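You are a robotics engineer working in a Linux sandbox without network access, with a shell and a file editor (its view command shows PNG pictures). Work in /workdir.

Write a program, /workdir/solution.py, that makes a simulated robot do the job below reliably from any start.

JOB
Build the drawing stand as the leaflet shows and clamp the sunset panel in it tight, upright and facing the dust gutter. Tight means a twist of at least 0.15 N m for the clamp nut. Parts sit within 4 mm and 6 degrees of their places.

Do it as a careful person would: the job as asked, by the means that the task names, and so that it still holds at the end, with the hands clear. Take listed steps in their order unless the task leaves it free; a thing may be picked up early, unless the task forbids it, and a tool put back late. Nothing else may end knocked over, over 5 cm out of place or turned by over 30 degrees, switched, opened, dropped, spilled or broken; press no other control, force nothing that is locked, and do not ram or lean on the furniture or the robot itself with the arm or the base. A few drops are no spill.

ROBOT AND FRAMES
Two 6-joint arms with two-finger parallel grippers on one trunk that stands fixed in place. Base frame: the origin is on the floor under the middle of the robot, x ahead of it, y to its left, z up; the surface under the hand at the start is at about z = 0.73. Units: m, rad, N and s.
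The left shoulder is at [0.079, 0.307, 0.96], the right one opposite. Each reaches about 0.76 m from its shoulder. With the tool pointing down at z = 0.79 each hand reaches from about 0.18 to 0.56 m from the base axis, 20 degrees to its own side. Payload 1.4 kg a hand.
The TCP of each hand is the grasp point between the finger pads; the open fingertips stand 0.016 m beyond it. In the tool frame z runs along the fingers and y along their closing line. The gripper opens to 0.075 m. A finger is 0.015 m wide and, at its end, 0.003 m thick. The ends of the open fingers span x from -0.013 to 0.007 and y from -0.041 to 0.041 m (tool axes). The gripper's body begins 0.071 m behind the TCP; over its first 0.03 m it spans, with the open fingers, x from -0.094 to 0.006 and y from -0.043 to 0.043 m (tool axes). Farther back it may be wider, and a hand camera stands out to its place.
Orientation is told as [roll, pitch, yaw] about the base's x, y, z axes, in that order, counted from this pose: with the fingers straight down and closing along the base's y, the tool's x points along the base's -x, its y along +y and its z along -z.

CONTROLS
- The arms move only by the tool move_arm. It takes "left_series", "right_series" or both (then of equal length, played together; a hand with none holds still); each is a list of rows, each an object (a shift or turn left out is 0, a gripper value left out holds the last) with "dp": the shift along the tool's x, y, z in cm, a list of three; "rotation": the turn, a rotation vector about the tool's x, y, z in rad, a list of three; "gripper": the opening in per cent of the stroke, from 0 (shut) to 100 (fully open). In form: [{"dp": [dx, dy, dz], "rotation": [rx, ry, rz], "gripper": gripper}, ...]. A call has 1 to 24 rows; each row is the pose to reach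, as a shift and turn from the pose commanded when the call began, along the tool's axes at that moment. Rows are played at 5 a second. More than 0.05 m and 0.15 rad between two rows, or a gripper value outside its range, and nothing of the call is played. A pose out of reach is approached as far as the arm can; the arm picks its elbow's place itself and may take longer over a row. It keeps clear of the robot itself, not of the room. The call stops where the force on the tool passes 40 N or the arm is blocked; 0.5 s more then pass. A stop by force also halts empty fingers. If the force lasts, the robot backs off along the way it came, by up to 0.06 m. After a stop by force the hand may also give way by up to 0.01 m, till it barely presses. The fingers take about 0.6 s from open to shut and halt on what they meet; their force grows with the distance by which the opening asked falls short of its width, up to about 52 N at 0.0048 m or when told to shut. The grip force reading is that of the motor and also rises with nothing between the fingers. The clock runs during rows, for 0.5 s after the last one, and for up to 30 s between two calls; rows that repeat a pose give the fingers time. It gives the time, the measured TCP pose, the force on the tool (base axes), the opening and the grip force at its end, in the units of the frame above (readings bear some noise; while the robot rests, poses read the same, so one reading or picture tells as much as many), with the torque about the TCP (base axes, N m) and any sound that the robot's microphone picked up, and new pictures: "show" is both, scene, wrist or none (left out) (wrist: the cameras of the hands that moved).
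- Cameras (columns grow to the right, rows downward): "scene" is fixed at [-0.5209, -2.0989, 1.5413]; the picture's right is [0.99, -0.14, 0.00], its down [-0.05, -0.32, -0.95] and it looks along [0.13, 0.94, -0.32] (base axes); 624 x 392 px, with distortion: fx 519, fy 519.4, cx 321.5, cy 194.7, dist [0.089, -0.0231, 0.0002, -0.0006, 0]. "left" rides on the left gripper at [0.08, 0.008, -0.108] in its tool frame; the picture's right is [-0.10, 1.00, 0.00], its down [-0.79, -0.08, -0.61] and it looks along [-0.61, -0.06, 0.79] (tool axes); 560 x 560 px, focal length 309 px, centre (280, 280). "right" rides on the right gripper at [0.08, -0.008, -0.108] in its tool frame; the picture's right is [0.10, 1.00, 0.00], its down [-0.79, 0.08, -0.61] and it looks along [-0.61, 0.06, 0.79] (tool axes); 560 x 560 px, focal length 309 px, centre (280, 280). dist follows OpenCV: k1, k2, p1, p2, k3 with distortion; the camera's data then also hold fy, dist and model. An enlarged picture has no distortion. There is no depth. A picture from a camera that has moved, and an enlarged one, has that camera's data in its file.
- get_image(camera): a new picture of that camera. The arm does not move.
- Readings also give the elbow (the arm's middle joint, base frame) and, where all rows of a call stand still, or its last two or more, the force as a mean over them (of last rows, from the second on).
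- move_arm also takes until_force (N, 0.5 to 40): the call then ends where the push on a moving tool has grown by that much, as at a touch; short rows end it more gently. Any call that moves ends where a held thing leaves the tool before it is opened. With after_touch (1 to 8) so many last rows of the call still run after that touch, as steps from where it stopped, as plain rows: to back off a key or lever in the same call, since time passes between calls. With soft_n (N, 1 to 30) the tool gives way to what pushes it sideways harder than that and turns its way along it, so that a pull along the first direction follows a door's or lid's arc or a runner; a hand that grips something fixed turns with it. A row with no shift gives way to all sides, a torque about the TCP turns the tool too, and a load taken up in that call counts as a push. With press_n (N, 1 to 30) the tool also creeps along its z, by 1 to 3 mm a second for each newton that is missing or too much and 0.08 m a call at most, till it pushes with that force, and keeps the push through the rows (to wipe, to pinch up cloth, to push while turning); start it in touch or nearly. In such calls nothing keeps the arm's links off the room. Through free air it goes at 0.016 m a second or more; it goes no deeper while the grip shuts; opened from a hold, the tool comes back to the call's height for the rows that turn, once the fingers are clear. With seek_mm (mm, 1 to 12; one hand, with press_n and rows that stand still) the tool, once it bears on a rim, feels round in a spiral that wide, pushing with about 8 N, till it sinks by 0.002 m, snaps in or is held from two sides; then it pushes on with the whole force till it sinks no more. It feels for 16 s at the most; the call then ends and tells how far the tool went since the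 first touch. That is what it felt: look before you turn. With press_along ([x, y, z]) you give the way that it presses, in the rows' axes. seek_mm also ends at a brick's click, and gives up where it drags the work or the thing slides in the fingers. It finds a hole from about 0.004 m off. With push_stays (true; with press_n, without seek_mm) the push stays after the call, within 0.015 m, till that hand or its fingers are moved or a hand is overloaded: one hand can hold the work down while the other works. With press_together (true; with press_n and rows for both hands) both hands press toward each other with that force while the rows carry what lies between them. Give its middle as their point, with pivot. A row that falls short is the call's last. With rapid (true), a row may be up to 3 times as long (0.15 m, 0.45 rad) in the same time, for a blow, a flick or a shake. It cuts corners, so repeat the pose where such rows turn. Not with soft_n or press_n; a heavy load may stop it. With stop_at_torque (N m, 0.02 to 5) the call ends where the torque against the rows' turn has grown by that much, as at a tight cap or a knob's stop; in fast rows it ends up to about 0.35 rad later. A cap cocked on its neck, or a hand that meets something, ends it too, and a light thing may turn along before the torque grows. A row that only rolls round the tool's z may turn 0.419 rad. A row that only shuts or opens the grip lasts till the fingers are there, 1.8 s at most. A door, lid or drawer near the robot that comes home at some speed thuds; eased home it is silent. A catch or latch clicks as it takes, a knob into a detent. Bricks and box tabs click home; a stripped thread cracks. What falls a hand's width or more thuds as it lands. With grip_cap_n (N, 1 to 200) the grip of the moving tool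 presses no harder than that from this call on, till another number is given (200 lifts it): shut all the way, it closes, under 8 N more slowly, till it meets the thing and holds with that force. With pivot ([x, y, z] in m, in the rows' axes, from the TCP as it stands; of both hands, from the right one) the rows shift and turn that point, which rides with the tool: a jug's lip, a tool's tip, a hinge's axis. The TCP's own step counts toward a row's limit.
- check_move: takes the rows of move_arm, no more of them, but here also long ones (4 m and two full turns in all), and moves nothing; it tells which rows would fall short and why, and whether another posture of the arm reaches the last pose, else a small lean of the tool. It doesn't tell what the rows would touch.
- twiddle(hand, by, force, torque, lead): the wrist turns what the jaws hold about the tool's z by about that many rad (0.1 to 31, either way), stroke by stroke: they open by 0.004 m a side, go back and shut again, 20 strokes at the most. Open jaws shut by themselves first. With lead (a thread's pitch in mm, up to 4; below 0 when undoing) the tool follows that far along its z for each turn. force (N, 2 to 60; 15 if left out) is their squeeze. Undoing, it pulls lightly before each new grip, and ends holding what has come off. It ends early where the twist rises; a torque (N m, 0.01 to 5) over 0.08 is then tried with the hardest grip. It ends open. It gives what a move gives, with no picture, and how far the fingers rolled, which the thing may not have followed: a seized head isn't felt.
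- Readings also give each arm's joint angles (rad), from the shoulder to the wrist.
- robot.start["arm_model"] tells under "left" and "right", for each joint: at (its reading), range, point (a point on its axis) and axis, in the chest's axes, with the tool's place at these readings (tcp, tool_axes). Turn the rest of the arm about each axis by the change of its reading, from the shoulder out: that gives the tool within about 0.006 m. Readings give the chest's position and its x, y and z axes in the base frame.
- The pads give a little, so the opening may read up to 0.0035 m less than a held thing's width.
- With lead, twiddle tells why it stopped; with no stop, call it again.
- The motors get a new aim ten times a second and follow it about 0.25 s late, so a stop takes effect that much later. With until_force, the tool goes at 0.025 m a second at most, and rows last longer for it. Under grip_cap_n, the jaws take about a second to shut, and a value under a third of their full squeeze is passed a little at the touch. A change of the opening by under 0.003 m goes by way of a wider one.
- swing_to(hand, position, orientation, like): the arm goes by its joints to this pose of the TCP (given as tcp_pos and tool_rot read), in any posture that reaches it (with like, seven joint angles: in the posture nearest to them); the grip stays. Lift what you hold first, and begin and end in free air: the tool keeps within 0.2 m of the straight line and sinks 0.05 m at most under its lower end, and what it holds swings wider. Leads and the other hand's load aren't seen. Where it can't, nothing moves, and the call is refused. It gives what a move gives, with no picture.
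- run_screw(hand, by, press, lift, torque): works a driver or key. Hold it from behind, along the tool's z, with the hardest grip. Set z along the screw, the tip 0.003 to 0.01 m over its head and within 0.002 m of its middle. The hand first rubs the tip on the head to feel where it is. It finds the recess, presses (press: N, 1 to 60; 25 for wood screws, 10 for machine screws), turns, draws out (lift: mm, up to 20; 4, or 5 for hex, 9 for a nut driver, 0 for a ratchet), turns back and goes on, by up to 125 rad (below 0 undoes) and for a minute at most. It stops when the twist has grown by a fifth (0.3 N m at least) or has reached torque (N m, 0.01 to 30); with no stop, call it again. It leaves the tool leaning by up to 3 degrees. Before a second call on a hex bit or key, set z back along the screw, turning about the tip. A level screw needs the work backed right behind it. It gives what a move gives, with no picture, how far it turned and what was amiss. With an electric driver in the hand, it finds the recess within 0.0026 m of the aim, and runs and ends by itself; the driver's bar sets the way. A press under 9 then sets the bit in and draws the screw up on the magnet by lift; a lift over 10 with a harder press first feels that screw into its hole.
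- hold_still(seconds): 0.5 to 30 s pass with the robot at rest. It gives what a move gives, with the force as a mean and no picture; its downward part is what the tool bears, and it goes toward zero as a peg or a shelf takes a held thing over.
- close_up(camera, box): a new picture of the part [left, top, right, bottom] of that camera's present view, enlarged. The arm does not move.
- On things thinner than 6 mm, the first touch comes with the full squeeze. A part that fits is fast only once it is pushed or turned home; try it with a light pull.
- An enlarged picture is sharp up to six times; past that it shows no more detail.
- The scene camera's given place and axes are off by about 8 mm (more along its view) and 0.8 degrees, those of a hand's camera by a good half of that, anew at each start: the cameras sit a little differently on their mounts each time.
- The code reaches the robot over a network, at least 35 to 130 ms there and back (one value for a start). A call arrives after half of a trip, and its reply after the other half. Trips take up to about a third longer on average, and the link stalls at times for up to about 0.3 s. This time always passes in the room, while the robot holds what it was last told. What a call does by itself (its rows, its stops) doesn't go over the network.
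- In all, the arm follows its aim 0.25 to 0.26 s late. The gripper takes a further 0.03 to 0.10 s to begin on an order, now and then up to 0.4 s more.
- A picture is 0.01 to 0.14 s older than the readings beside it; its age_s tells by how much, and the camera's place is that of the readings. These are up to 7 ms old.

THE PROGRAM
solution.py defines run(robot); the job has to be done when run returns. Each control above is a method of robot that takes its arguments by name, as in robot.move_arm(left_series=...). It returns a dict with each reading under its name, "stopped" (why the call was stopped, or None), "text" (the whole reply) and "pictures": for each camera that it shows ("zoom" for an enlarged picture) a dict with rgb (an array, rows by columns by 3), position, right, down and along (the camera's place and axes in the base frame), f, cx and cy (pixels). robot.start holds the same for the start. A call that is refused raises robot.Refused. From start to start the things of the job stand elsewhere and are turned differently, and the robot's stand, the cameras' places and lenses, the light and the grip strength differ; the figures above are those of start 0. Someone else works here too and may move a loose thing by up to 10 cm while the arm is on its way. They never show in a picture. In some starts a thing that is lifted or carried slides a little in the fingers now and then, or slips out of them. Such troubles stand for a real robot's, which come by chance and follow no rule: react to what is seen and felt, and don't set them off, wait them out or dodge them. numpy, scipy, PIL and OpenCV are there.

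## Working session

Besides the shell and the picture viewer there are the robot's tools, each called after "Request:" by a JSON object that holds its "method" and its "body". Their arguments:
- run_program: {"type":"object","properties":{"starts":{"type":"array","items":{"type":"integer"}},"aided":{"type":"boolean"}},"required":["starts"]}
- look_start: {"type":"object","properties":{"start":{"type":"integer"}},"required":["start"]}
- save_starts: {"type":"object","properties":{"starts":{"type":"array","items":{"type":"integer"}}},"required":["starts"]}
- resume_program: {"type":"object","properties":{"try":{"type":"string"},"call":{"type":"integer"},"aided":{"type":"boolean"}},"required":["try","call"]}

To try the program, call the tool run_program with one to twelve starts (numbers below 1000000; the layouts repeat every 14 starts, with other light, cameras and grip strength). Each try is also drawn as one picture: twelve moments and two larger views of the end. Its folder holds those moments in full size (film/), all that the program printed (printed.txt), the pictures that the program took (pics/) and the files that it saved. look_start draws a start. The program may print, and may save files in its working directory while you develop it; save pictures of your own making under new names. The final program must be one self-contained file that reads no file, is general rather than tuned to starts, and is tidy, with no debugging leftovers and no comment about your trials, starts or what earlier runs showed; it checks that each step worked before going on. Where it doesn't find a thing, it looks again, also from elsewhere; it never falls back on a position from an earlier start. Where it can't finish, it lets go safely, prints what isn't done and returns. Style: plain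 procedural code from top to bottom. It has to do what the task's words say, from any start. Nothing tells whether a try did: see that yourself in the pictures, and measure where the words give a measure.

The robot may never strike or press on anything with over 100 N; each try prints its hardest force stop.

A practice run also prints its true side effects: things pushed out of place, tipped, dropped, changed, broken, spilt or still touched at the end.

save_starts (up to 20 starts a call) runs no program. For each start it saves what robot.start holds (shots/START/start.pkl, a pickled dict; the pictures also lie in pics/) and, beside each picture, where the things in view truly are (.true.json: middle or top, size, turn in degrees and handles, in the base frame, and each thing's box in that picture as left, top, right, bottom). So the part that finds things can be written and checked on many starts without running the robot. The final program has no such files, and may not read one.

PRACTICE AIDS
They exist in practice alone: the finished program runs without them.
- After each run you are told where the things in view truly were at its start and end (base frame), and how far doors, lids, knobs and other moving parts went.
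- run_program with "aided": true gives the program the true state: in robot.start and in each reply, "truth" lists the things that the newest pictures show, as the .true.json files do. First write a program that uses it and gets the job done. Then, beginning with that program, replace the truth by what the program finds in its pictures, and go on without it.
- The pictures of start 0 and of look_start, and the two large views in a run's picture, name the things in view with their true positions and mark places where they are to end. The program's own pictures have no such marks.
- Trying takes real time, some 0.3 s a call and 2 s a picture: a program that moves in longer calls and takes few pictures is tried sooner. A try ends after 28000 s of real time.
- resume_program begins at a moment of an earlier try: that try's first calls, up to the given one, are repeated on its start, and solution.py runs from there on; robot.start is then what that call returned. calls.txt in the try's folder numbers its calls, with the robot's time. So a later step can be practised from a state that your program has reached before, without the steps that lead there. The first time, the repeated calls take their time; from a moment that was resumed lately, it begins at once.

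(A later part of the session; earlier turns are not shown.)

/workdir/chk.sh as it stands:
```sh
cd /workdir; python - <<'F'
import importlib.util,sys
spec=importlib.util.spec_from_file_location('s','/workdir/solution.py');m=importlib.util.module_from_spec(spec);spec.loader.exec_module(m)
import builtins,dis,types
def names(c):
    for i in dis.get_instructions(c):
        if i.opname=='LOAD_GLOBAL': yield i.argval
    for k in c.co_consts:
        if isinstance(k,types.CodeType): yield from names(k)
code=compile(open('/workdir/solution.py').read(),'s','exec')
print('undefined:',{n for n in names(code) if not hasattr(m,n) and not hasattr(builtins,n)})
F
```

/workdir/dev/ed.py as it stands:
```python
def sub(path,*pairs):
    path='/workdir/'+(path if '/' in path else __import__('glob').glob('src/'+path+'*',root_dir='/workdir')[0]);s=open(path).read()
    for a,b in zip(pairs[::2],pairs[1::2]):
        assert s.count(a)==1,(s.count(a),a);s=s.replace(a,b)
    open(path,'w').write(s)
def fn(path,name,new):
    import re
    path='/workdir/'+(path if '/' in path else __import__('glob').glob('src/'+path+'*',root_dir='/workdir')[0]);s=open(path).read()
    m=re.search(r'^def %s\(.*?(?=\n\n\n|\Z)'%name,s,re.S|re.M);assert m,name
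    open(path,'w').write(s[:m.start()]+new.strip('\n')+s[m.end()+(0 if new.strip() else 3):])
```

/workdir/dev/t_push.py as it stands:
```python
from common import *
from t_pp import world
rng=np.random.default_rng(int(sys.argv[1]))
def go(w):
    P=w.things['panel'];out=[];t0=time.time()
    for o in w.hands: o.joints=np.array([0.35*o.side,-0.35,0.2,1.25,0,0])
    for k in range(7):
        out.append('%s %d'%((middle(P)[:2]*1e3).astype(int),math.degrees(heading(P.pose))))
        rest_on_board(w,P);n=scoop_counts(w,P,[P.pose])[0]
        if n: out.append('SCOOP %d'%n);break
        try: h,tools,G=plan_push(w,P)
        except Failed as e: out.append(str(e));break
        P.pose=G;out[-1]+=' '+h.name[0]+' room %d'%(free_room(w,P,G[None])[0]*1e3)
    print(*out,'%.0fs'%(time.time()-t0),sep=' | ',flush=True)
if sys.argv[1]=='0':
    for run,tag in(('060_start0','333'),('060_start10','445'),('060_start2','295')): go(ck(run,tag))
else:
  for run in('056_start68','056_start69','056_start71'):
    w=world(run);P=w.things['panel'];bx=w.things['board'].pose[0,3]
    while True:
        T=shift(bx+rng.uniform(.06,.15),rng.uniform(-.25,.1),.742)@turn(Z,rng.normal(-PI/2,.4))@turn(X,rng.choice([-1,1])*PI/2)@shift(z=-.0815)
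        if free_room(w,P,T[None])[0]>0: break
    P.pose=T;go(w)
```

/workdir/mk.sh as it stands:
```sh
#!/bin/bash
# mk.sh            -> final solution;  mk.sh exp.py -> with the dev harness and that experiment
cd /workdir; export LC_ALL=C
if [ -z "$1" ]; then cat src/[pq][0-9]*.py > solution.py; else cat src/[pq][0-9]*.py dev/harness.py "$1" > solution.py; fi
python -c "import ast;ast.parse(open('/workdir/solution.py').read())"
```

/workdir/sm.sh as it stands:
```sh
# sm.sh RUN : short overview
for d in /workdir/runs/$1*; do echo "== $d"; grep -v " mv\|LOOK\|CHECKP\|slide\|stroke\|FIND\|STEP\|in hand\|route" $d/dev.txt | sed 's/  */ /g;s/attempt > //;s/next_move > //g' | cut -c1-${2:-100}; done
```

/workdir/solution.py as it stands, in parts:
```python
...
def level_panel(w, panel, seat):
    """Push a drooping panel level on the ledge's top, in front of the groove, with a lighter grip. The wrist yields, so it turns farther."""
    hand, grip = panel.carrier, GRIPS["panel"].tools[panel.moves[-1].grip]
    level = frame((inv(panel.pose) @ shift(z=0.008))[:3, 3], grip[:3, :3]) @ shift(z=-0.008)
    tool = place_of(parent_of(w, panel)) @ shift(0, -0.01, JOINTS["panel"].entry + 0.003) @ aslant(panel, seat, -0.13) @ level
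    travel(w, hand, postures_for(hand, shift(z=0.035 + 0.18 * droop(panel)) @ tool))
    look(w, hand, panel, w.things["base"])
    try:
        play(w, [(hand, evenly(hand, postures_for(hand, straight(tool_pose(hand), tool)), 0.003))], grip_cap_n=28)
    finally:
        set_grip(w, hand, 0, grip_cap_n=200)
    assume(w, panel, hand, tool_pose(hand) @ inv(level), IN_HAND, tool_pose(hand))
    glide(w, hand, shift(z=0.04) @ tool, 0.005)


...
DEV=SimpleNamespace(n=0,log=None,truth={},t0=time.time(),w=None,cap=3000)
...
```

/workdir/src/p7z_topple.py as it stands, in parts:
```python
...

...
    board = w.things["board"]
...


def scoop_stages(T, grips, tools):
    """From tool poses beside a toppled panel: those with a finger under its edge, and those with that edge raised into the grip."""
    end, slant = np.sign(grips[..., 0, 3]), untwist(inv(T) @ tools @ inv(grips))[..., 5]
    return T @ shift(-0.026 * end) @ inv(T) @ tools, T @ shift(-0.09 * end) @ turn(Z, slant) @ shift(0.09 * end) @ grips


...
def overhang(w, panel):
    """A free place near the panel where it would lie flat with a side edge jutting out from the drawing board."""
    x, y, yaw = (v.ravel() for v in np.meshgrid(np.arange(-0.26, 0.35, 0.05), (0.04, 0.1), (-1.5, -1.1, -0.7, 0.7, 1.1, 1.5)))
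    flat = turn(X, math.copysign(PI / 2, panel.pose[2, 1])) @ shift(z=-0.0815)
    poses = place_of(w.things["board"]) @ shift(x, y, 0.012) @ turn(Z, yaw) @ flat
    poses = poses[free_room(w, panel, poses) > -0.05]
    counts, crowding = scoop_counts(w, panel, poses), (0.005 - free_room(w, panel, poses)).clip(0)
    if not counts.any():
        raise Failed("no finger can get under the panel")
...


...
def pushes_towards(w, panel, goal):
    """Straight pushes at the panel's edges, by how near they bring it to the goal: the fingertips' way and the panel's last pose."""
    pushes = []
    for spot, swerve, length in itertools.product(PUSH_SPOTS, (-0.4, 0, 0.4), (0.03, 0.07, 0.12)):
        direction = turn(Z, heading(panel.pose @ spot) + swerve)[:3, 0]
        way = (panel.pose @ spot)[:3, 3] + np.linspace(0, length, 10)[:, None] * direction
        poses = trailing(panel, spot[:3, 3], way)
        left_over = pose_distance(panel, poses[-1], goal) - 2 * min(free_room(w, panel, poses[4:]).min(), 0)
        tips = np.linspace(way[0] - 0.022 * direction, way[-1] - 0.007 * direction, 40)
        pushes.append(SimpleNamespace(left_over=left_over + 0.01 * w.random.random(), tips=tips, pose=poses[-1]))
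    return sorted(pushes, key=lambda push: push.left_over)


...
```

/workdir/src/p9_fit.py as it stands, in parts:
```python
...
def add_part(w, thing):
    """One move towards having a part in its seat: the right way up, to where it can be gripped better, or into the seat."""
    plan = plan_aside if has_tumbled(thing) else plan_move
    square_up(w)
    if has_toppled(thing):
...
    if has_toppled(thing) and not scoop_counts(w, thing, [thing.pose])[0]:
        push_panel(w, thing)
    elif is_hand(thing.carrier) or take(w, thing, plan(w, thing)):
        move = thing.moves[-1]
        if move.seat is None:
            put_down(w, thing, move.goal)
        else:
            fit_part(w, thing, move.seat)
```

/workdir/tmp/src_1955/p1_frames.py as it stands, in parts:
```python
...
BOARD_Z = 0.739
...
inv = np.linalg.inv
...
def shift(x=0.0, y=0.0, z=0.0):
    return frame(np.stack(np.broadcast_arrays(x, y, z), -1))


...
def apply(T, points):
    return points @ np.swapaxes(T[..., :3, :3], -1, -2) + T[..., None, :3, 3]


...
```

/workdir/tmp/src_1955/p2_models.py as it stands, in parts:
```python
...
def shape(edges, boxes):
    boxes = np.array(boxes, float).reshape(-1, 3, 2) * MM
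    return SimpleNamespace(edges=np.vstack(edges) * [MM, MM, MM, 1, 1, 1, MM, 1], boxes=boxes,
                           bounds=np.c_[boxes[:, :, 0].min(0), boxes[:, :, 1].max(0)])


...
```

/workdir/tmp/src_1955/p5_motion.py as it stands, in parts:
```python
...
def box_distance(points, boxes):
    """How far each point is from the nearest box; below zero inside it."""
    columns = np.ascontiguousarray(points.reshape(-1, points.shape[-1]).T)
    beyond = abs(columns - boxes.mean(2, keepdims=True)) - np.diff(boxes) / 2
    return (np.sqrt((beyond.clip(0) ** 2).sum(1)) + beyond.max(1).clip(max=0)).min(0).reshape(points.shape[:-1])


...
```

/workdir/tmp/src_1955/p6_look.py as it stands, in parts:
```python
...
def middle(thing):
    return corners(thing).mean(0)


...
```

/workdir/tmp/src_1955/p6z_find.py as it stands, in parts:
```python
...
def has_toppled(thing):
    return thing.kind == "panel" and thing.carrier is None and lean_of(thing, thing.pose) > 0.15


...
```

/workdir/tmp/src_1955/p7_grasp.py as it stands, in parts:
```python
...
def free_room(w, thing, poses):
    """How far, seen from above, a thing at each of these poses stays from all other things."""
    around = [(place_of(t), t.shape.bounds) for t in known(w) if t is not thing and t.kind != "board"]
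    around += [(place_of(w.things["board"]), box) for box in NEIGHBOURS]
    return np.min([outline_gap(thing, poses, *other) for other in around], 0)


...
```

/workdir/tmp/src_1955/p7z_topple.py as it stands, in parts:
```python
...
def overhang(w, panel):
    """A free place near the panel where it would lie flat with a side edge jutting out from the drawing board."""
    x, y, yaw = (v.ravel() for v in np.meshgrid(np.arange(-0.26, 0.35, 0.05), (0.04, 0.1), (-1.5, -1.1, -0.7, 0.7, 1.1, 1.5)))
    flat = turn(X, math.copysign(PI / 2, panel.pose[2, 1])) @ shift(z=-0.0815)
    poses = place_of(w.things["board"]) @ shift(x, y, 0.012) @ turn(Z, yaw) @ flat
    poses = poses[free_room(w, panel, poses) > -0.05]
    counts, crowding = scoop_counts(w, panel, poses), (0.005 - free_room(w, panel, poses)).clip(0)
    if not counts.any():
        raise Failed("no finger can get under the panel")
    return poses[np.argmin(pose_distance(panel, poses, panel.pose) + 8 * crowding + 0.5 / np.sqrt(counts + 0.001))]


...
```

```bash
cd /workdir; cd dev; python - <<'E'
from ed import *
sub('p7z','''8 * crowding + 0.5 / np.sqrt(counts + 0.001))]''','''8 * crowding + 2 / np.sqrt(counts + 0.001))]''',
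'''def scoop_stages(''','''def rest_on_board(w, panel):
    """A flat panel's thin edges mislead the pictures about its height; it cannot lie lower than on the board."""
    board = w.things["board"]
    if box_distance(apply(inv(board.pose), middle(panel))[:, :2], board.shape.boxes[:, :2])[0] < 0:
        panel.pose = shift(z=max(BOARD_Z + 0.003 - middle(panel)[2], 0)) @ panel.pose


def scoop_stages(''')
sub('p9','''    if has_toppled(thing) and not''','''    if has_toppled(thing):
        rest_on_board(w, thing)
    if has_toppled(thing) and not''')
sub('dev/t_push.py','''        n=scoop''','''        rest_on_board(w,P);n=scoop''')
E
export OMP_NUM_THREADS=1; timeout 200 python t_push.py 1 > ../tmp/a.txt 2>&1 & timeout 200 python t_push.py 0; wait; cat ../tmp/a.txt
```

```text
[ 492 -289] -102 r room 22 | [ 491 -399] -117 | SCOOP 40 | 7s
[ 497 -119] -93 r room 6 | [520  -7] -104 l room 0 | [524 102] -118 l room 84 | [462 202] -126 l room 61 | [498 315] -131 | SCOOP 12 | 32s
[479  -4] -100 l room 36 | [515 105] -110 l room 3 | [435 162] -131 l room -1 | [448 187] -134 l room 5 | [472 202] -131 l room 0 | [450 187] -135 l room 0 | [472 208] -135 l room 0 | 36s
[540  82] -82 l room 34 | [526 -16] -102 l room 15 | [ 526 -126] -117 l room 0 | [ 498 -232] -132 r room 0 | [ 469 -347] -126 | SCOOP 38 | 36s
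[ 535 -101] -102 l room 8 | [ 495 -209] -112 r room 23 | [ 567 -302] -120 | SCOOP 43 | 20s
[473 -91] -89 r room 13 | [487  22] -99 l room 30 | [489 117] -122 l room 23 | [423 190] -143 l room 14 | [403 257] -141 l room 13 | [421 268] -134 | SCOOP 14 | 34s
```

```bash
cd /workdir/dev; python - <<'E'
from ed import *
sub('p7z','''    pushes = []
''','''    pushes, room = [], min(free_room(w, panel, goal[None])[0], 0)
''','''- 2 * min(free_room(w, panel, poses[4:]).min(), 0)''','''+ 2 * max(room - free_room(w, panel, poses[4:]).min(), 0)''')
E
sed -i "s/(('060_start0','333'),('060_start10','445'),('060_start2','295'))/(('060_start2','295'),)/" t_push.py; OMP_NUM_THREADS=1 timeout 100 python t_push.py 0; cd ..; ./mk.sh; ./chk.sh; ./mk.sh dev/e9.py
```

```text
[479  -4] -100 l room 27 | [475 105] -114 l room -20 | [399 169] -135 l room -40 | [430 220] -125 l room -34 | [420 203] -131 l room -41 | [432 226] -127 | SCOOP 2 | 26s
undefined: set()
```

Request:
{"method": "run_program", "body": {"starts": [0,10,2], "aided": true}}

```text
start 0: the program ran to its end; ended at 740 s after 378 calls; force stops 0; side effects: te panel is still touched; picture: runs/061_start0/film.png
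truly, at the start (base frame, m): stand base middle [0.411, 0.019, 0.759], turned -160.0 degrees; stand post middle [0.467, -0.275, 0.748], turned -180.0 degrees; stand post middle [0.523, -0.275, 0.748], turned -180.0 degrees; head rail middle [0.579, -0.275, 0.762], turned -90.0 degrees; grooved ledge middle [0.409, 0.205, 0.749], turned -175.0 degrees; dust gutter middle [0.545, 0.235, 0.749], turned -90.0 degrees; sunset panel middle [0.659, -0.225, 0.829], turned -90.0 degrees; panel clamp middle [0.672, 0.112, 0.75], turned 14.0 degrees; clamp nut middle [0.592, -0.465, 0.737], turned 171.0 degrees; press nut middle [0.485, 0.4, 0.737], turned -90.0 degrees; press nut middle [0.485, 0.47, 0.737], turned -90.0 degrees; rammer middle [0.552, 0.435, 0.756], turned -90.0 degrees; rammer middle [0.552, 0.383, 0.756], turned -90.0 degrees; rammer middle [0.552, 0.487, 0.756], turned -90.0 degrees; rammer holder middle [0.575, 0.435, 0.74], turned -90.0 degrees; rammer middle [0.598, 0.409, 0.756], turned -90.0 degrees
truly, at the end (base frame, m): stand base middle [0.328, -0.1, 0.752], turned -90.0 degrees; stand post middle [0.367, -0.171, 0.835], turned -90.0 degrees; stand post middle [0.368, -0.031, 0.835], turned -90.0 degrees; head rail middle [0.367, -0.101, 0.933], turned -90.0 degrees; grooved ledge middle [0.34, -0.1, 0.772], turned -90.0 degrees; dust gutter middle [0.292, -0.099, 0.765], turned -90.0 degrees; sunset panel middle [0.348, -0.102, 0.874], turned -90.0 degrees; panel clamp middle [0.672, 0.112, 0.75], turned 14.0 degrees; clamp nut middle [0.592, -0.465, 0.737], turned 171.0 degrees; slotted block middle [0.628, -0.22, 0.753], turned -109.0 degrees; drawing board middle [0.682, -0.025, 0.734], turned -90.0 degrees
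Trouble: the gutter did not stay in its seat
Trouble: dropped
                ~~~~~^^^
  File "solution.py", line 2528, in next_move
    add_part(w, loose[0])
    ~~~~~~~~^^^^^^^^^^^^^
  File "solution.py", line 2692, in add_part
    return _a(w,t)
  File "solution.py", line 2435, in add_part
    fit_part(w, thing, move.seat)
    ~~~~~~~~^^^^^^^^^^^^^^^^^^^^^
  File "solution.py", line 2381, in fit_part
    bring_over_seat(w, thing, seat)
    ~~~~~~~~~~~~~~~^^^^^^^^^^^^^^^^
  File "solution.py", line 2689, in bring_over_seat
    if t.kind=='panel': show(w,t);raise KeyError('done')
                                  ^^^^^^^^^^^^^^^^^^^^^^
KeyError: 'done'

start 10: the program ran to its end; ended at 1075 s after 504 calls; force stops 0; side effects: te panel is still touched; picture: runs/061_start10/film.png
truly, at the start (base frame, m): stand base middle [0.432, 0.056, 0.761], turned 174.0 degrees; stand post middle [0.467, -0.175, 0.748], turned -180.0 degrees; stand post middle [0.523, -0.175, 0.748], turned -180.0 degrees; head rail middle [0.652, -0.335, 0.759], turned -46.0 degrees; grooved ledge middle [0.426, 0.393, 0.75], turned -130.0 degrees; dust gutter middle [0.545, 0.335, 0.749], turned -90.0 degrees; sunset panel middle [0.659, -0.125, 0.829], turned -90.0 degrees; panel clamp middle [0.672, 0.154, 0.75], turned 159.0 degrees; clamp nut middle [0.387, -0.079, 0.737], turned -166.0 degrees; drawing board middle [0.682, 0.075, 0.734], turned -90.0 degrees
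truly, at the end (base frame, m): stand base middle [0.33, -0.098, 0.752], turned -90.0 degrees; stand post middle [0.369, -0.169, 0.835], turned -91.0 degrees; stand post middle [0.371, -0.029, 0.835], turned -90.0 degrees; head rail middle [0.369, -0.099, 0.933], turned 89.0 degrees; grooved ledge middle [0.342, -0.098, 0.772], turned -91.0 degrees; dust gutter middle [0.296, -0.099, 0.765], turned -90.0 degrees; sunset panel middle [0.351, -0.098, 0.876], turned -90.0 degrees; panel clamp middle [0.672, 0.154, 0.75], turned 159.0 degrees; clamp nut middle [0.253, 0.092, 0.737], turned 109.0 degrees; slotted block middle [0.645, -0.124, 0.753], turned -81.0 degrees; drawing board middle [0.682, 0.075, 0.734], turned -90.0 degrees
Trouble: the nut is not where it was
Trouble: dropped
Trouble: the panel slipped out of the fingers
Trouble: the panel slipped out of the fingers
                ~~~~~^^^
  File "solution.py", line 2528, in next_move
    add_part(w, loose[0])
    ~~~~~~~~^^^^^^^^^^^^^
  File "solution.py", line 2692, in add_part
    return _a(w,t)
  File "solution.py", line 2435, in add_part
    fit_part(w, thing, move.seat)
    ~~~~~~~~^^^^^^^^^^^^^^^^^^^^^
  File "solution.py", line 2381, in fit_part
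    bring_over_seat(w, thing, seat)
    ~~~~~~~~~~~~~~~^^^^^^^^^^^^^^^^
  File "solution.py", line 2689, in bring_over_seat
    if t.kind=='panel': show(w,t);raise KeyError('done')
                                  ^^^^^^^^^^^^^^^^^^^^^^
KeyError: 'done'

start 2: the program ran to its end; ended at 985 s after 450 calls; force stops 0; side effects: te panel is still touched; picture: runs/061_start2/film.png
truly, at the start (base frame, m): stand base middle [0.433, 0.075, 0.761], turned 81.0 degrees; stand post middle [0.419, -0.185, 0.748], turned 180.0 degrees; stand post middle [0.475, -0.185, 0.748], turned 180.0 degrees; head rail middle [0.613, -0.32, 0.761], turned -30.0 degrees; grooved ledge middle [0.604, 0.166, 0.751], turned -70.0 degrees; dust gutter middle [0.547, 0.378, 0.749], turned -25.0 degrees; sunset panel middle [0.611, -0.135, 0.829], turned -90.0 degrees; panel clamp middle [0.38, 0.276, 0.746], turned 112.0 degrees; clamp nut middle [0.339, -0.134, 0.737], turned 119.0 degrees; drawing board middle [0.634, 0.065, 0.734], turned -90.0 degrees; slotted block middle [0.609, -0.135, 0.753], turned -90.0 degrees
truly, at the end (base frame, m): stand base middle [0.316, -0.099, 0.752], turned -91.0 degrees; stand post middle [0.355, -0.17, 0.835], turned -91.0 degrees; stand post middle [0.357, -0.03, 0.835], turned -91.0 degrees; head rail middle [0.355, -0.101, 0.933], turned 89.0 degrees; grooved ledge middle [0.328, -0.099, 0.772], turned -91.0 degrees; dust gutter middle [0.28, -0.098, 0.765], turned -91.0 degrees; sunset panel middle [0.337, -0.098, 0.875], turned -91.0 degrees; panel clamp middle [0.362, 0.296, 0.746], turned 143.0 degrees; clamp nut middle [0.323, -0.27, 0.737], turned -141.0 degrees; slotted block middle [0.6, -0.135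, 0.753], turned -97.0 degrees; drawing board middle [0.634, 0.065, 0.734], turned -90.0 degrees; long divider middle [0.385, -0.263, 0.429], turned -90.0 degrees; long divider middle [0.421, -0.263, 0.429], turned -90.0 degrees
Trouble: dropped
Trouble: the right arm has no free way
                ~~~~~^^^
  File "solution.py", line 2528, in next_move
    add_part(w, loose[0])
    ~~~~~~~~^^^^^^^^^^^^^
  File "solution.py", line 2692, in add_part
    return _a(w,t)
  File "solution.py", line 2435, in add_part
    fit_part(w, thing, move.seat)
    ~~~~~~~~^^^^^^^^^^^^^^^^^^^^^
  File "solution.py", line 2381, in fit_part
    bring_over_seat(w, thing, seat)
    ~~~~~~~~~~~~~~~^^^^^^^^^^^^^^^^
  File "solution.py", line 2689, in bring_over_seat
    if t.kind=='panel': show(w,t);raise KeyError('done')
                                  ^^^^^^^^^^^^^^^^^^^^^^
KeyError: 'done'
```

```bash
cd /workdir; cp -r src tmp/src_2030; for s in 0 10 2; do echo "== $s"; grep "PRINT\|  at \|TAKE panel\|EST\|DROP" runs/061_start$s/dev.txt | sed 's/ x \[.*trust/ trust/; s/, .foot_top.*//' | cut -c1-190 | uniq | head -40; done
```

```text
== 0
222 PRINT Trouble: the gutter did not stay in its seat
222    at attempt > next_move > next_move > check_seat > check_seat
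315 EST [ 657.8 -225.1  828.8] lean 0.03 trust 0.5 TRUE {'centre': [0.66, -0.225, 0.829], 'yaw': -90.0, 'tilt': 2
315 TAKE panel right [ 86.6   0.   59.6   0.  959.9   0. ] skew 0.50 cost 2.2 True
326 DROP [ 529.  -139.3  739. ]
329 PRINT Trouble: dropped
329    at attempt > next_move > next_move > add_part > add_part > fit_part > bring_over_seat
356 EST [ 495.2 -256.4  755.2] lean 1.77 trust 0.5 TRUE {'centre': [0.496, -0.257, 0.754], 'yaw': -94.0, 'tilt': 102
356 TAKE panel right [  87.5    0.    57.7    0.  1221.7    0. ] skew 0.40 cost 0.6 True
378 EST [ 346.5 -102.3  875.3] lean 0.02 trust 0.5 TRUE {'centre': [0.348, -0.102, 0.874], 'yaw': -90.0, 'tilt': 1
== 10
34 PRINT Trouble: the nut is not where it was
34    at attempt > next_move > next_move > place_base > take > take
321 EST [ 657.4 -126.7  828.9] lean 0.03 trust 0.5 TRUE {'centre': [0.66, -0.125, 0.829], 'yaw': -90.0, 'tilt': 2
321 TAKE panel left [  -90.6     0.     72.8     0.  -1309.      0. ] skew 0.30 cost 1.6 True
332 DROP [ 518.  -145.5  739. ]
335 PRINT Trouble: dropped
335    at attempt > next_move > next_move > add_part > add_part > fit_part > bring_over_seat
361 EST [500.7 -73.3 749.4] lean 1.67 trust 0.5 TRUE {'centre': [0.5, -0.07, 0.753], 'yaw': -69.0, 'tilt': 95
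361 TAKE panel left [  -87.9     0.     56.4     0.  -1396.3     0. ] skew 0.50 cost 1.8 True
374 PRINT Trouble: the panel slipped out of the fingers
374    at attempt > next_move > next_move > add_part > add_part > fit_part > bring_over_seat > bring_over_seat > travel > go_through > play > check_holds
401 EST [474.5  81.7 738.8] lean 1.58 trust 0.5 TRUE {'centre': [0.474, 0.081, 0.742], 'yaw': -84.0, 'tilt': 90
414 EST [494.8 167.3 741.9] lean 1.58 trust 0.5 TRUE {'centre': [0.499, 0.169, 0.742], 'yaw': -109.0, 'tilt': 90
426 EST [510.8 270.1 742.7] lean 1.58 trust 0.5 TRUE {'centre': [0.514, 0.27, 0.742], 'yaw': -120.0, 'tilt': 90
438 EST [480.4 309.9 742.6] lean 1.59 trust 0.5 TRUE {'centre': [0.482, 0.311, 0.742], 'yaw': -131.0, 'tilt': 90
438 TAKE panel right [ 86.6   0.   59.6   0.  959.9   0. ] skew 0.38 cost 0.9 True
452 PRINT Trouble: the panel slipped out of the fingers
452    at attempt > next_move > next_move > add_part > add_part > fit_part > bring_over_seat > bring_over_seat > travel > go_through > play > check_holds
480 EST [473.5 300.4 742.1] lean 1.57 trust 0.5 TRUE {'centre': [0.477, 0.3, 0.742], 'yaw': -131.0, 'tilt': 90
480 TAKE panel right [ 86.6   0.   59.6   0.  959.9   0. ] skew 0.38 cost 0.9 True
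504 EST [349.9 -99.4 877.8] lean 0.00 trust 0.5 TRUE {'centre': [0.351, -0.098, 0.876], 'yaw': -90.0, 'tilt': 1
== 2
255 EST [ 608.8 -134.2  828.2] lean 0.03 trust 0.5 TRUE {'centre': [0.611, -0.135, 0.829], 'yaw': -90.0, 'tilt': 2
255 TAKE panel right [ 85.1   0.   61.1   0.  698.1   0. ] skew 0.25 cost 1.0 True
267 DROP [488.4   8.4 739. ]
270 PRINT Trouble: dropped
270    at attempt > next_move > next_move > add_part > add_part > fit_part > bring_over_seat
297 EST [485.   -9.3 737.8] lean 1.59 trust 0.5 TRUE {'centre': [0.485, -0.011, 0.742], 'yaw': -99.0, 'tilt': 90
310 EST [490.7  81.4 741.4] lean 1.57 trust 0.5 TRUE {'centre': [0.494, 0.078, 0.742], 'yaw': -115.0, 'tilt': 90
322 EST [439.5 166.  743.7] lean 1.58 trust 0.5 TRUE {'centre': [0.444, 0.164, 0.742], 'yaw': -139.0, 'tilt': 90
335 EST [425.8 190.1 744.2] lean 1.57 trust 0.5 TRUE {'centre': [0.43, 0.187, 0.742], 'yaw': -142.0, 'tilt': 90
347 EST [417.2 202.4 743.7] lean 1.57 trust 0.5 TRUE {'centre': [0.422, 0.198, 0.742], 'yaw': -139.0, 'tilt': 90
360 EST [433.3 211.7 742.9] lean 1.59 trust 0.5 TRUE {'centre': [0.437, 0.209, 0.742], 'yaw': -131.0, 'tilt': 90
373 EST [443.  237.6 743.7] lean 1.57 trust 0.5 TRUE {'centre': [0.448, 0.233, 0.742], 'yaw': -126.0, 'tilt': 90
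398 EST [442.7 237.3 743.2] lean 1.58 trust 0.5 TRUE {'centre': [0.448, 0.233, 0.742], 'yaw': -126.0, 'tilt': 90
398 TAKE panel right [  87.5    0.    57.7    0.  1221.7    0. ] skew 0.50 cost 1.8 True
411 PRINT Trouble: the right arm has no free way
411    at attempt > next_move > next_move > add_part > add_part > fit_part > bring_over_seat > bring_over_seat > travel
440 EST [ 259.6 -359.8  974.4] lean 1.58 trust 0.5 TRUE {'centre': [0.261, -0.36, 0.953], 'yaw': -125.0, 'tilt': 91
450 EST [334.5 -96.4 876.7] lean 0.01 trust 0.5 TRUE {'centre': [0.337, -0.098, 0.875], 'yaw': -91.0, 'tilt': 0
```

```bash
cd /workdir; awk '($1>=369 && $1<=374)||($1>=446&&$1<=452)||($1>=26&&$1<=34&&!/FIND/)' runs/061_start10/dev.txt | cut -c1-240; grep "FIND nut" runs/061_start10/dev.txt | head -4; awk '($1>=406 && $1<=413)' runs/061_start2/dev.txt | cut -c1-200;  awk '($1>=215 && $1<=222)' runs/061_start0/dev.txt | cut -c1-240; grep -c "gutter did not stay" runs/05[2-9]*/printed.txt runs/06*/printed.txt | grep -v ":0"
```

```text
26 LOOK r f309
26 CHECKPOINT 26 real 118s
26 STEP ['post 1']
26 TAKE nut right [    0.      0.     19.     -0.     -0.  -1570.8] skew 0.00 cost 21.7 [ 390. -270.  730.]
27  mv l1 p[ 277.8  379.2 1069.9] F[-0.4 -0.2  0.4] M[-0.06, -0.01, 0.01] w74.9 g0   
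28  mv r17 p[396.3 -85.5 801. ] F[-2.4 -1.7  0.5] M[0.0, 0.0, -0.04] w74.9 g0   
29 LOOK r f309 base 71,79/1/80 post2 82,77/1/58 nut 82,81/24/58 post1 96,92/1/31
30  mv r5 p[385.8 -79.3 772.2] F[-2.9 -2.6  0.4] M[0.0, -0.04, -0.03] w50.9 g0   
31 LOOK r f309 base 65,69/2/52 board 100,85/1/29 post2 88,83/1/52 !nut 25,26/1/58
32  mv l10 p[333.9  73.2 892.6] F[-1.3  0.9  1.5] M[0.07, 0.01, -0.02] w74.9 g0   
33 LOOK l f309 base 96,96/1/262 panel 60,26/1/99 clamp 85,72/1/62 !nut 16,13/3/65
34  mv l10 p[ 279.8  379.1 1070.5] F[-1.   0.5 -2.5] M[-0.03, -0.05, -0.05] w74.9 g0   
34 PRINT Trouble: the nut is not where it was
34    at attempt > next_move > next_move > place_base > take > take
369  mv l15 p[451.5  -9.6 782.8] F[ 0.9 -0.7  0.6] M[-0.02, -0.01, -0.01] w55.1 g0   
370  mv l23 p[462.  -17.9 840.8] F[-1.   0.6 -2.2] M[0.0, -0.02, -0.01] w20.1 g0   
371  mv l1 p[462.7 -18.5 842.8] F[-0.1  0.3 -0.1] M[-0.09, -0.11, 0.01] w5.3 g60   
372  mv l4 p[461.5 -17.3 874.7] F[-0.1 -0.2 -2.2] M[0.06, 0.03, -0.05] w5.3 g60   
373 LOOK l f309 board 96,86/2/92 panel 94,66/1/39 post1 100,85/1/32
373 in hand [ -0.2   0.5   1.    4.8 -14.1   3.6]
373  route 0.015 [ 869 1048 1065  918  861] 3.5s
374  mv l24 p[ 447.4   82.1 1051.8] F[0.2 0.4 0.8] M[0.0, 0.03, 0.0] w0.0 g45  stopped in row 10 (left hand): the held thing left the tool; the commanded pose is now the measured one stopped in row 10 (left hand): the held thing left the to
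374 PRINT Trouble: the panel slipped out of the fingers
374    at attempt > next_move > next_move > add_part > add_part > fit_part > bring_over_seat > bring_over_seat > travel > go_through > play > check_holds
446  mv r11 p[409.8 246.1 760.1] F[-1.9 -1.6  1.3] M[0.01, -0.03, 0.0] w54.7 g0   
447  mv r15 p[425.8 266.2 760.3] F[1.8 1.3 0.4] M[0.0, 0.04, 0.0] w54.3 g0   
448  mv r19 p[428.  265.4 793.4] F[-1.2 -0.8 -1.5] M[0.03, -0.01, 0.0] w20.5 g0   
449  mv r1 p[430.4 268.3 801.5] F[ 1.3  1.5 -0.9] M[0.12, -0.07, -0.03] w5.3 g60   
450  mv r5 p[429.8 266.5 832.4] F[ 1.8  3.3 -2.9] M[-0.02, 0.07, 0.08] w4.9 g60   
451 LOOK r f309 panel 79,74/2/102
451 in hand [  1.5  -0.4   1.9   4.3 -25.9   0.1]
451  route 0.015 [ 838 1065 1057 1061  864] 8.7s
452  mv r24 p[423.9 253.5 948.3] F[ 0.2 -1.   0.2] M[-0.02, 0.02, -0.03] w0.0 g46  stopped in row 8 (right hand): the held thing left the tool; the commanded pose is now the measured one stopped in row 8 (right hand): the held thing left th
452 PRINT Trouble: the panel slipped out of the fingers
452    at attempt > next_move > next_move > add_part > add_part > fit_part > bring_over_seat > bring_over_seat > travel > go_through > play > check_holds
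26 FIND nut least 0.30 1.25 (array([385.4, -80.8, 732.9]), -173)
61 FIND nut least 0.30 1.14 (array([319.9, -44.7, 732.7]), 142)
361 FIND nut least 0.75 0.77 (array([252.5,  89.4, 731.6]), -93)
361 FIND nut least 0.87 None (array([252.5,  89.4, 731.6]), -93)
406  mv r11 p[348.9 185.  796.9] F[-1.   0.1 -0.6] M[0.05, -0.02, -0.01] w55.0 g0   
407  mv r15 p[365.3 204.5 796.6] F[-0.6  0.6  1.5] M[-0.05, 0.05, -0.01] w55.0 g0   
408  mv r23 p[371.8 209.8 852.4] F[ 0.7  0.3 -0.4] M[-0.04, 0.0, -0.02] w20.0 g0   
409  mv r1 p[372.5 210.4 854.2] F[-0.7 -1.5 -0.2] M[0.06, -0.04, 0.0] w5.1 g56   
410  mv r4 p[373.  207.5 883.7] F[ 0.9  1.9 -2.7] M[-0.01, 0.03, 0.02] w5.0 g56   
411 LOOK r f309 clamp 96,93/4/110 board 79,75/1/39 panel 69,66/0/42
411 in hand [-0.1  0.3 -0.3  0.8 10.4 -2.2]
411  route 0.015 False 13.2s
411  route 0.01 False 11.4s
411  route 0.005 False 11.3s
411  route 0.003 False 12.4s
411 PRINT Trouble: the right arm has no free way
411    at attempt > next_move > next_move > add_part > add_part > fit_part > bring_over_seat > bring_over_seat > travel
411  route 0.015 [ 852 1015 1060] 0.4s
412  mv r24 p[ 461.3 -221.8 1044. ] F[-0.4  1.6 -1.4] M[-0.01, -0.01, 0.01] w5.0 g56   
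413  mv r14 p[ 276.5 -380.8 1062.5] F[-0.6  0.2 -3.9] M[-0.03, -0.1, 0.08] w5.0 g56   
215  mv r17 p[ 139.3 -137.8  996.2] F[0.3 2.6 1. ] M[-0.01, 0.02, -0.01] w74.6 g0   
216 LOOK l f309 base 90,80/0/60 ledge 94,63/0/101 gutter 84,82/0/113 board 97,88/0/49
217 LOOK r f798 base 93,89/1/91 ledge 96,90/1/57 gutter 81,73/1/110 board 100,80/1/27 post2 96,66/0/27
217  route 0.015 [996 964 994 918 828] 5.5s
218  mv r24 p[ 193.6 -296.6  955. ] F[ 0.7 -0.2 -0.5] M[-0.01, -0.05, 0.01] w74.6 g0   right hand out of reach, approached as far as the arm can: row 8 (row 8: the arm would meet the robot's body; short by 0.01 m and 0.087 rad)
219  mv r8 p[ 365.  -350.6  961.7] F[-2.1 -1.2 -0.7] M[-0.06, 0.01, -0.02] w74.6 g0   
220  mv r15 p[ 306.9 -262.5  855.3] F[-0.4  1.3  0.3] M[-0.04, 0.01, 0.0] w74.6 g0   
221 LOOK l f309 ledge 93,63/0/101 base 100,80/0/40 gutter 86,84/0/113 board 97,88/0/49
222 LOOK r f921 ledge 97,95/0/135 base 91,82/0/37 gutter 70,52/5/54
222 released False [ 1.6 -0.4 -0.7  1.6 -0.4 -1.1  1.5 -0.2  4.   1.5 -0.2  3.6]
222 PRINT Trouble: the gutter did not stay in its seat
222    at attempt > next_move > next_move > check_seat > check_seat
runs/053_start51/printed.txt:1
runs/054_start56/printed.txt:1
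runs/060_start10/printed.txt:1
runs/061_start0/printed.txt:1
```

```bash
cd /workdir; ./mk.sh; ./chk.sh; cat src/p7z_topple.py; awk 'length>140' solution.py | wc -l; grep -n -i "start [0-9]\|trial\|debug\|open(\|truth\|earlier run" solution.py
```

```text
undefined: set()
# ---------------------------------------------------------------- picking up a toppled panel

# Ways to reach under the side edge of a fallen panel: the fingers' slant to it, how far under it a tip passes, the opening.
SCOOPS = ((0.1, 0.009, 0.026), (0.25, 0.008, 0.04), (0.4, 0.009, 0.034), (0.38, 0.0045, 0.055), (0.38, 0.003, 0.055),
          (0.55, 0.01, 0.036), (0.5, 0.004, 0.055))
# Spots on the panel's edges at which it can be pushed along, their x axes pointing inwards.
PUSH_SPOTS = [shift(z=0.0815) @ turn(Y, k * PI / 2) @ shift(-half, 0, aside)
              for k, half in enumerate((0.09, 0.0815) * 2) for aside in (-0.055, -0.025, 0, 0.025, 0.055)]


def rest_on_board(w, panel):
    """A flat panel's thin edges mislead the pictures about its height; it cannot lie lower than on the board."""
    board = w.things["board"]
    if box_distance(apply(inv(board.pose), middle(panel))[:, :2], board.shape.boxes[:, :2])[0] < 0:
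        panel.pose = shift(z=max(BOARD_Z + 0.003 - middle(panel)[2], 0)) @ panel.pose


def scoop_stages(T, grips, tools):
    """From tool poses beside a toppled panel: those with a finger under its edge, and those with that edge raised into the grip."""
    end, slant = np.sign(grips[..., 0, 3]), untwist(inv(T) @ tools @ inv(grips))[..., 5]
    return T @ shift(-0.026 * end) @ inv(T) @ tools, T @ shift(-0.09 * end) @ turn(Z, slant) @ shift(0.09 * end) @ grips


def ways_to_scoop(w, hand, T, chosen):
    """For each chosen grip on a panel that lies or leans at T: the least cost of getting it, the first tool pose, the opening."""
    grips, own_costs = GRIPS["panel"].tools[chosen], GRIPS["panel"].costs[chosen]
    end, up = np.sign(grips[:, 0, 3]), np.sign(T[2, 1])
    ways = SimpleNamespace(costs=np.full(len(grips), np.inf), tools=grips.copy(), openings=np.zeros(len(grips)))
    for rank, (slant, under, opening) in enumerate(SCOOPS):
        tips = shift(0.102 * end, -up * (0.003 + under), (grips @ shift(z=0.016))[:, 2, 3]) @ turn(Z, slant * end * up)
        tools = T @ tips @ frame(rotation=grips[:, :3, :3]) @ shift(0, up * grips[:, 1, 1] * opening / 2, -0.016)
        stages = backed_off(tools, 0.05), tools, *scoop_stages(T, grips, tools)
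        costs = own_costs + 0.3 * rank + reach_cost(hand, *stages)
        costs[(costs > ways.costs) | (grips[:, 0, 2] * end > -0.7)] = np.inf
        costs = touch_cost(w, hand, costs, np.full(len(grips), opening), ["panel"], *stages)
        better = costs < ways.costs
        ways.costs[better], ways.tools[better], ways.openings[better] = costs[better], tools[better], opening
    return ways


def scoop_counts(w, panel, poses):
    """By how many grips the panel can be scooped up at each of these poses and then be fitted."""
    counts = np.zeros(len(poses))
    for hand in w.hands:
        chosen = cost_to_fit(w, hand, panel, place_of(parent_of(w, panel)) @ JOINTS["panel"].seat) < 4
        if chosen.any():
            counts += [np.isfinite(ways_to_scoop(w, hand, T, chosen).costs).sum() for T in poses]
    return counts


def overhang(w, panel):
    """A free place near the panel where it would lie flat with a side edge jutting out from the drawing board."""
    x, y, yaw = (v.ravel() for v in np.meshgrid(np.arange(-0.26, 0.35, 0.05), (0.04, 0.1), (-1.5, -1.1, -0.7, 0.7, 1.1, 1.5)))
    flat = turn(X, math.copysign(PI / 2, panel.pose[2, 1])) @ shift(z=-0.0815)
    poses = place_of(w.things["board"]) @ shift(x, y, 0.012) @ turn(Z, yaw) @ flat
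    poses = poses[free_room(w, panel, poses) > -0.05]
    counts, crowding = scoop_counts(w, panel, poses), (0.005 - free_room(w, panel, poses)).clip(0)
    if not counts.any():
        raise Failed("no finger can get under the panel")
    return poses[np.argmin(pose_distance(panel, poses, panel.pose) + 8 * crowding + 2 / np.sqrt(counts + 0.001))]


def trailing(thing, spot, way):
    """A thing's poses as it swings round while a spot of it is moved along a way."""
    poses = [thing.pose]
    for here, there in zip(way, way[1:]):
        arm, step = (poses[-1][:3, :3] @ (spot - thing.shape.bounds.mean(1))) * [1, 1, 0], (there - here) * [1, 1, 0]
        poses.append(frame(here + step) @ turn(Z, np.cross(arm, step)[2] / (arm @ arm + 0.012)) @ frame(-here) @ poses[-1])
    return np.array(poses)


def pushes_towards(w, panel, goal):
    """Straight pushes at the panel's edges, by how near they bring it to the goal: the fingertips' way and the panel's last pose."""
    pushes, room = [], min(free_room(w, panel, goal[None])[0], 0)
    for spot, swerve, length in itertools.product(PUSH_SPOTS, (-0.4, 0, 0.4), (0.03, 0.07, 0.12)):
        direction = turn(Z, heading(panel.pose @ spot) + swerve)[:3, 0]
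        way = (panel.pose @ spot)[:3, 3] + np.linspace(0, length, 10)[:, None] * direction
        poses = trailing(panel, spot[:3, 3], way)
        left_over = pose_distance(panel, poses[-1], goal) + 2 * max(room - free_room(w, panel, poses[4:]).min(), 0)
        tips = np.linspace(way[0] - 0.022 * direction, way[-1] - 0.007 * direction, 40)
        pushes.append(SimpleNamespace(left_over=left_over + 0.01 * w.random.random(), tips=tips, pose=poses[-1]))
    return sorted(pushes, key=lambda push: push.left_over)


def plan_push(w, panel):
    """The hand, its poses and the panel's last one for the best push towards an overhang that a hand can make."""
    board = w.things["board"]
    yaw, tilt = (v.ravel() for v in np.meshgrid(np.arange(12) * PI / 6, (0.1, 0.3, 0.5, 0.7, 0.9, -0.3)))
    for push in pushes_towards(w, panel, overhang(w, panel)):
        outside = box_distance(apply(inv(board.pose), push.tips)[:, :2], board.shape.boxes[:, :2])
        push.tips[:, 2] = np.interp(outside, (0.01, 0.03), (BOARD_Z, TABLE_Z)) + 0.001
        tools = frame(push.tips)[:, None] @ turn(Z, yaw) @ turn(Y, -tilt) @ DOWN @ shift(-0.001 - 0.005 * np.sign(tilt), 0, -0.0155)
        stages = *shift(z=0.003) @ tools[::3], *shift(z=0.05) @ tools[[0, -1]]
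        for hand in w.hands:
            costs = touch_cost(w, hand, tilt ** 2 + reach_cost(hand, *stages), 0 * tilt, ["panel", "board"], *stages)
            costs = touch_cost(w, hand, costs, 0 * tilt, ["board"], stages[0], stages[-2])
            if np.isfinite(costs.min()):
                return hand, tools[:, costs.argmin()], push.pose
    raise Failed("no hand can reach the fallen panel")


def push_panel(w, panel):
    """Bring the panel nearer to an overhang with the fingertips, and see where it has got to."""
    hand, tools, goal = plan_push(w, panel)
    park(w, other_hand(w, hand))
    travel(w, hand, postures_for(hand, shift(z=0.05) @ tools[0]), 0.004)
    look(w, hand, panel)
    glide(w, hand, shift(z=0.006) @ tools[0], 0.008)
    press_through(w, hand, bearing(hand, np.r_[[tools[0]] * 4, tools], [0, 0, 0.016], 1))
    relax(w, hand)
    assume(w, panel, None, goal, [0.015, 0.015, 0.002, 0.03, 0.03, 0.15])
    glide(w, hand, shift(z=0.05) @ tools[-2], 0.008)
    if not look_from_afar(w, hand, panel):
        note_fall(w, panel)


1
1396:        if len(tried) < 10 + 20 * thing.fell and sum(pose_distance(thing, T, trial.guess) < 0.015 for trial in tried) < 2:
1398:    alike = sorted(tried, key=lambda trial: -trial.weight)[:1]
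1399:    alike += [try_out(T, trial.view, 0.06) for trial in alike for T in lookalikes(thing, trial.pose)]
1400:    weight = max((trial.weight for trial in alike), default=0)
1401:    roll_back(w, max(alike, key=lambda trial: trial.detail).state if weight > least else unchanged)
1413:        trials = [(0, T)]
1418:                trials.append((odds * explained(fit) * fit.merit, guess @ twist(fit.change)))
1419:        T = max(trials, key=lambda trial: trial[0])[1]
```

```bash
cd /workdir/dev; python - <<'E'
from ed import *
sub('p9','''    """Push a drooping panel level on the ledge's top, in front of the groove, with a lighter grip. The wrist yields, so it turns farther."""''',
'''    """Push a drooping panel level on the ledge's top, with a lighter grip. The wrist yields, so it turns farther."""''')
import re
p='/workdir/src/p6z_find.py';s=open(p).read();s=re.sub(r'\btrial(s?)\b',r'option\1',s);open(p,'w').write(s)
E
cd ..; ./mk.sh && ./chk.sh; grep -n "option" src/p6z_find.py | cut -c1-170; awk 'length>140' solution.py; grep -c "DEV" solution.py; cp solution.py tmp/final_2040.py
```

```text
undefined: set()
253:        if len(tried) < 10 + 20 * thing.fell and sum(pose_distance(thing, T, option.guess) < 0.015 for option in tried) < 2:
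255:    alike = sorted(tried, key=lambda option: -option.weight)[:1]
256:    alike += [try_out(T, option.view, 0.06) for option in alike for T in lookalikes(thing, option.pose)]
257:    weight = max((option.weight for option in alike), default=0)
258:    roll_back(w, max(alike, key=lambda option: option.detail).state if weight > least else unchanged)
270:        options = [(0, T)]
275:                options.append((odds * explained(fit) * fit.merit, guess @ twist(fit.change)))
276:        T = max(options, key=lambda option: option[0])[1]
290:            options = posture + w.random.normal(size=(40, 6)) * np.linspace(spread, 0.35, 40)[:, None]
291:            options = np.clip(options, JOINT_LOW + 0.11, JOINT_HIGH - 0.11)
292:            balls = arm_balls(hand, true_angles(hand, options), STROKE)
294:            in_reach = reach(hand, true_chain(hand, options)[6])[2] > 0
295:            for joints in options[above & in_reach & (clearance(w, hand, options) > 0.02)][:1]:
0
```

```bash
cd /workdir; ls -la solution.py tmp/final_2040.py; cmp solution.py tmp/final_2040.py && echo same; wc -l solution.py; ls runs | tail -5
```

```text
-rw-r--r-- 1 agent agent 127280 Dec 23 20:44 solution.py
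-rw-r--r-- 1 agent agent 127280 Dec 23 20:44 tmp/final_2040.py
same
2567 solution.py
060_start10
060_start2
061_start0
061_start10
061_start2
```

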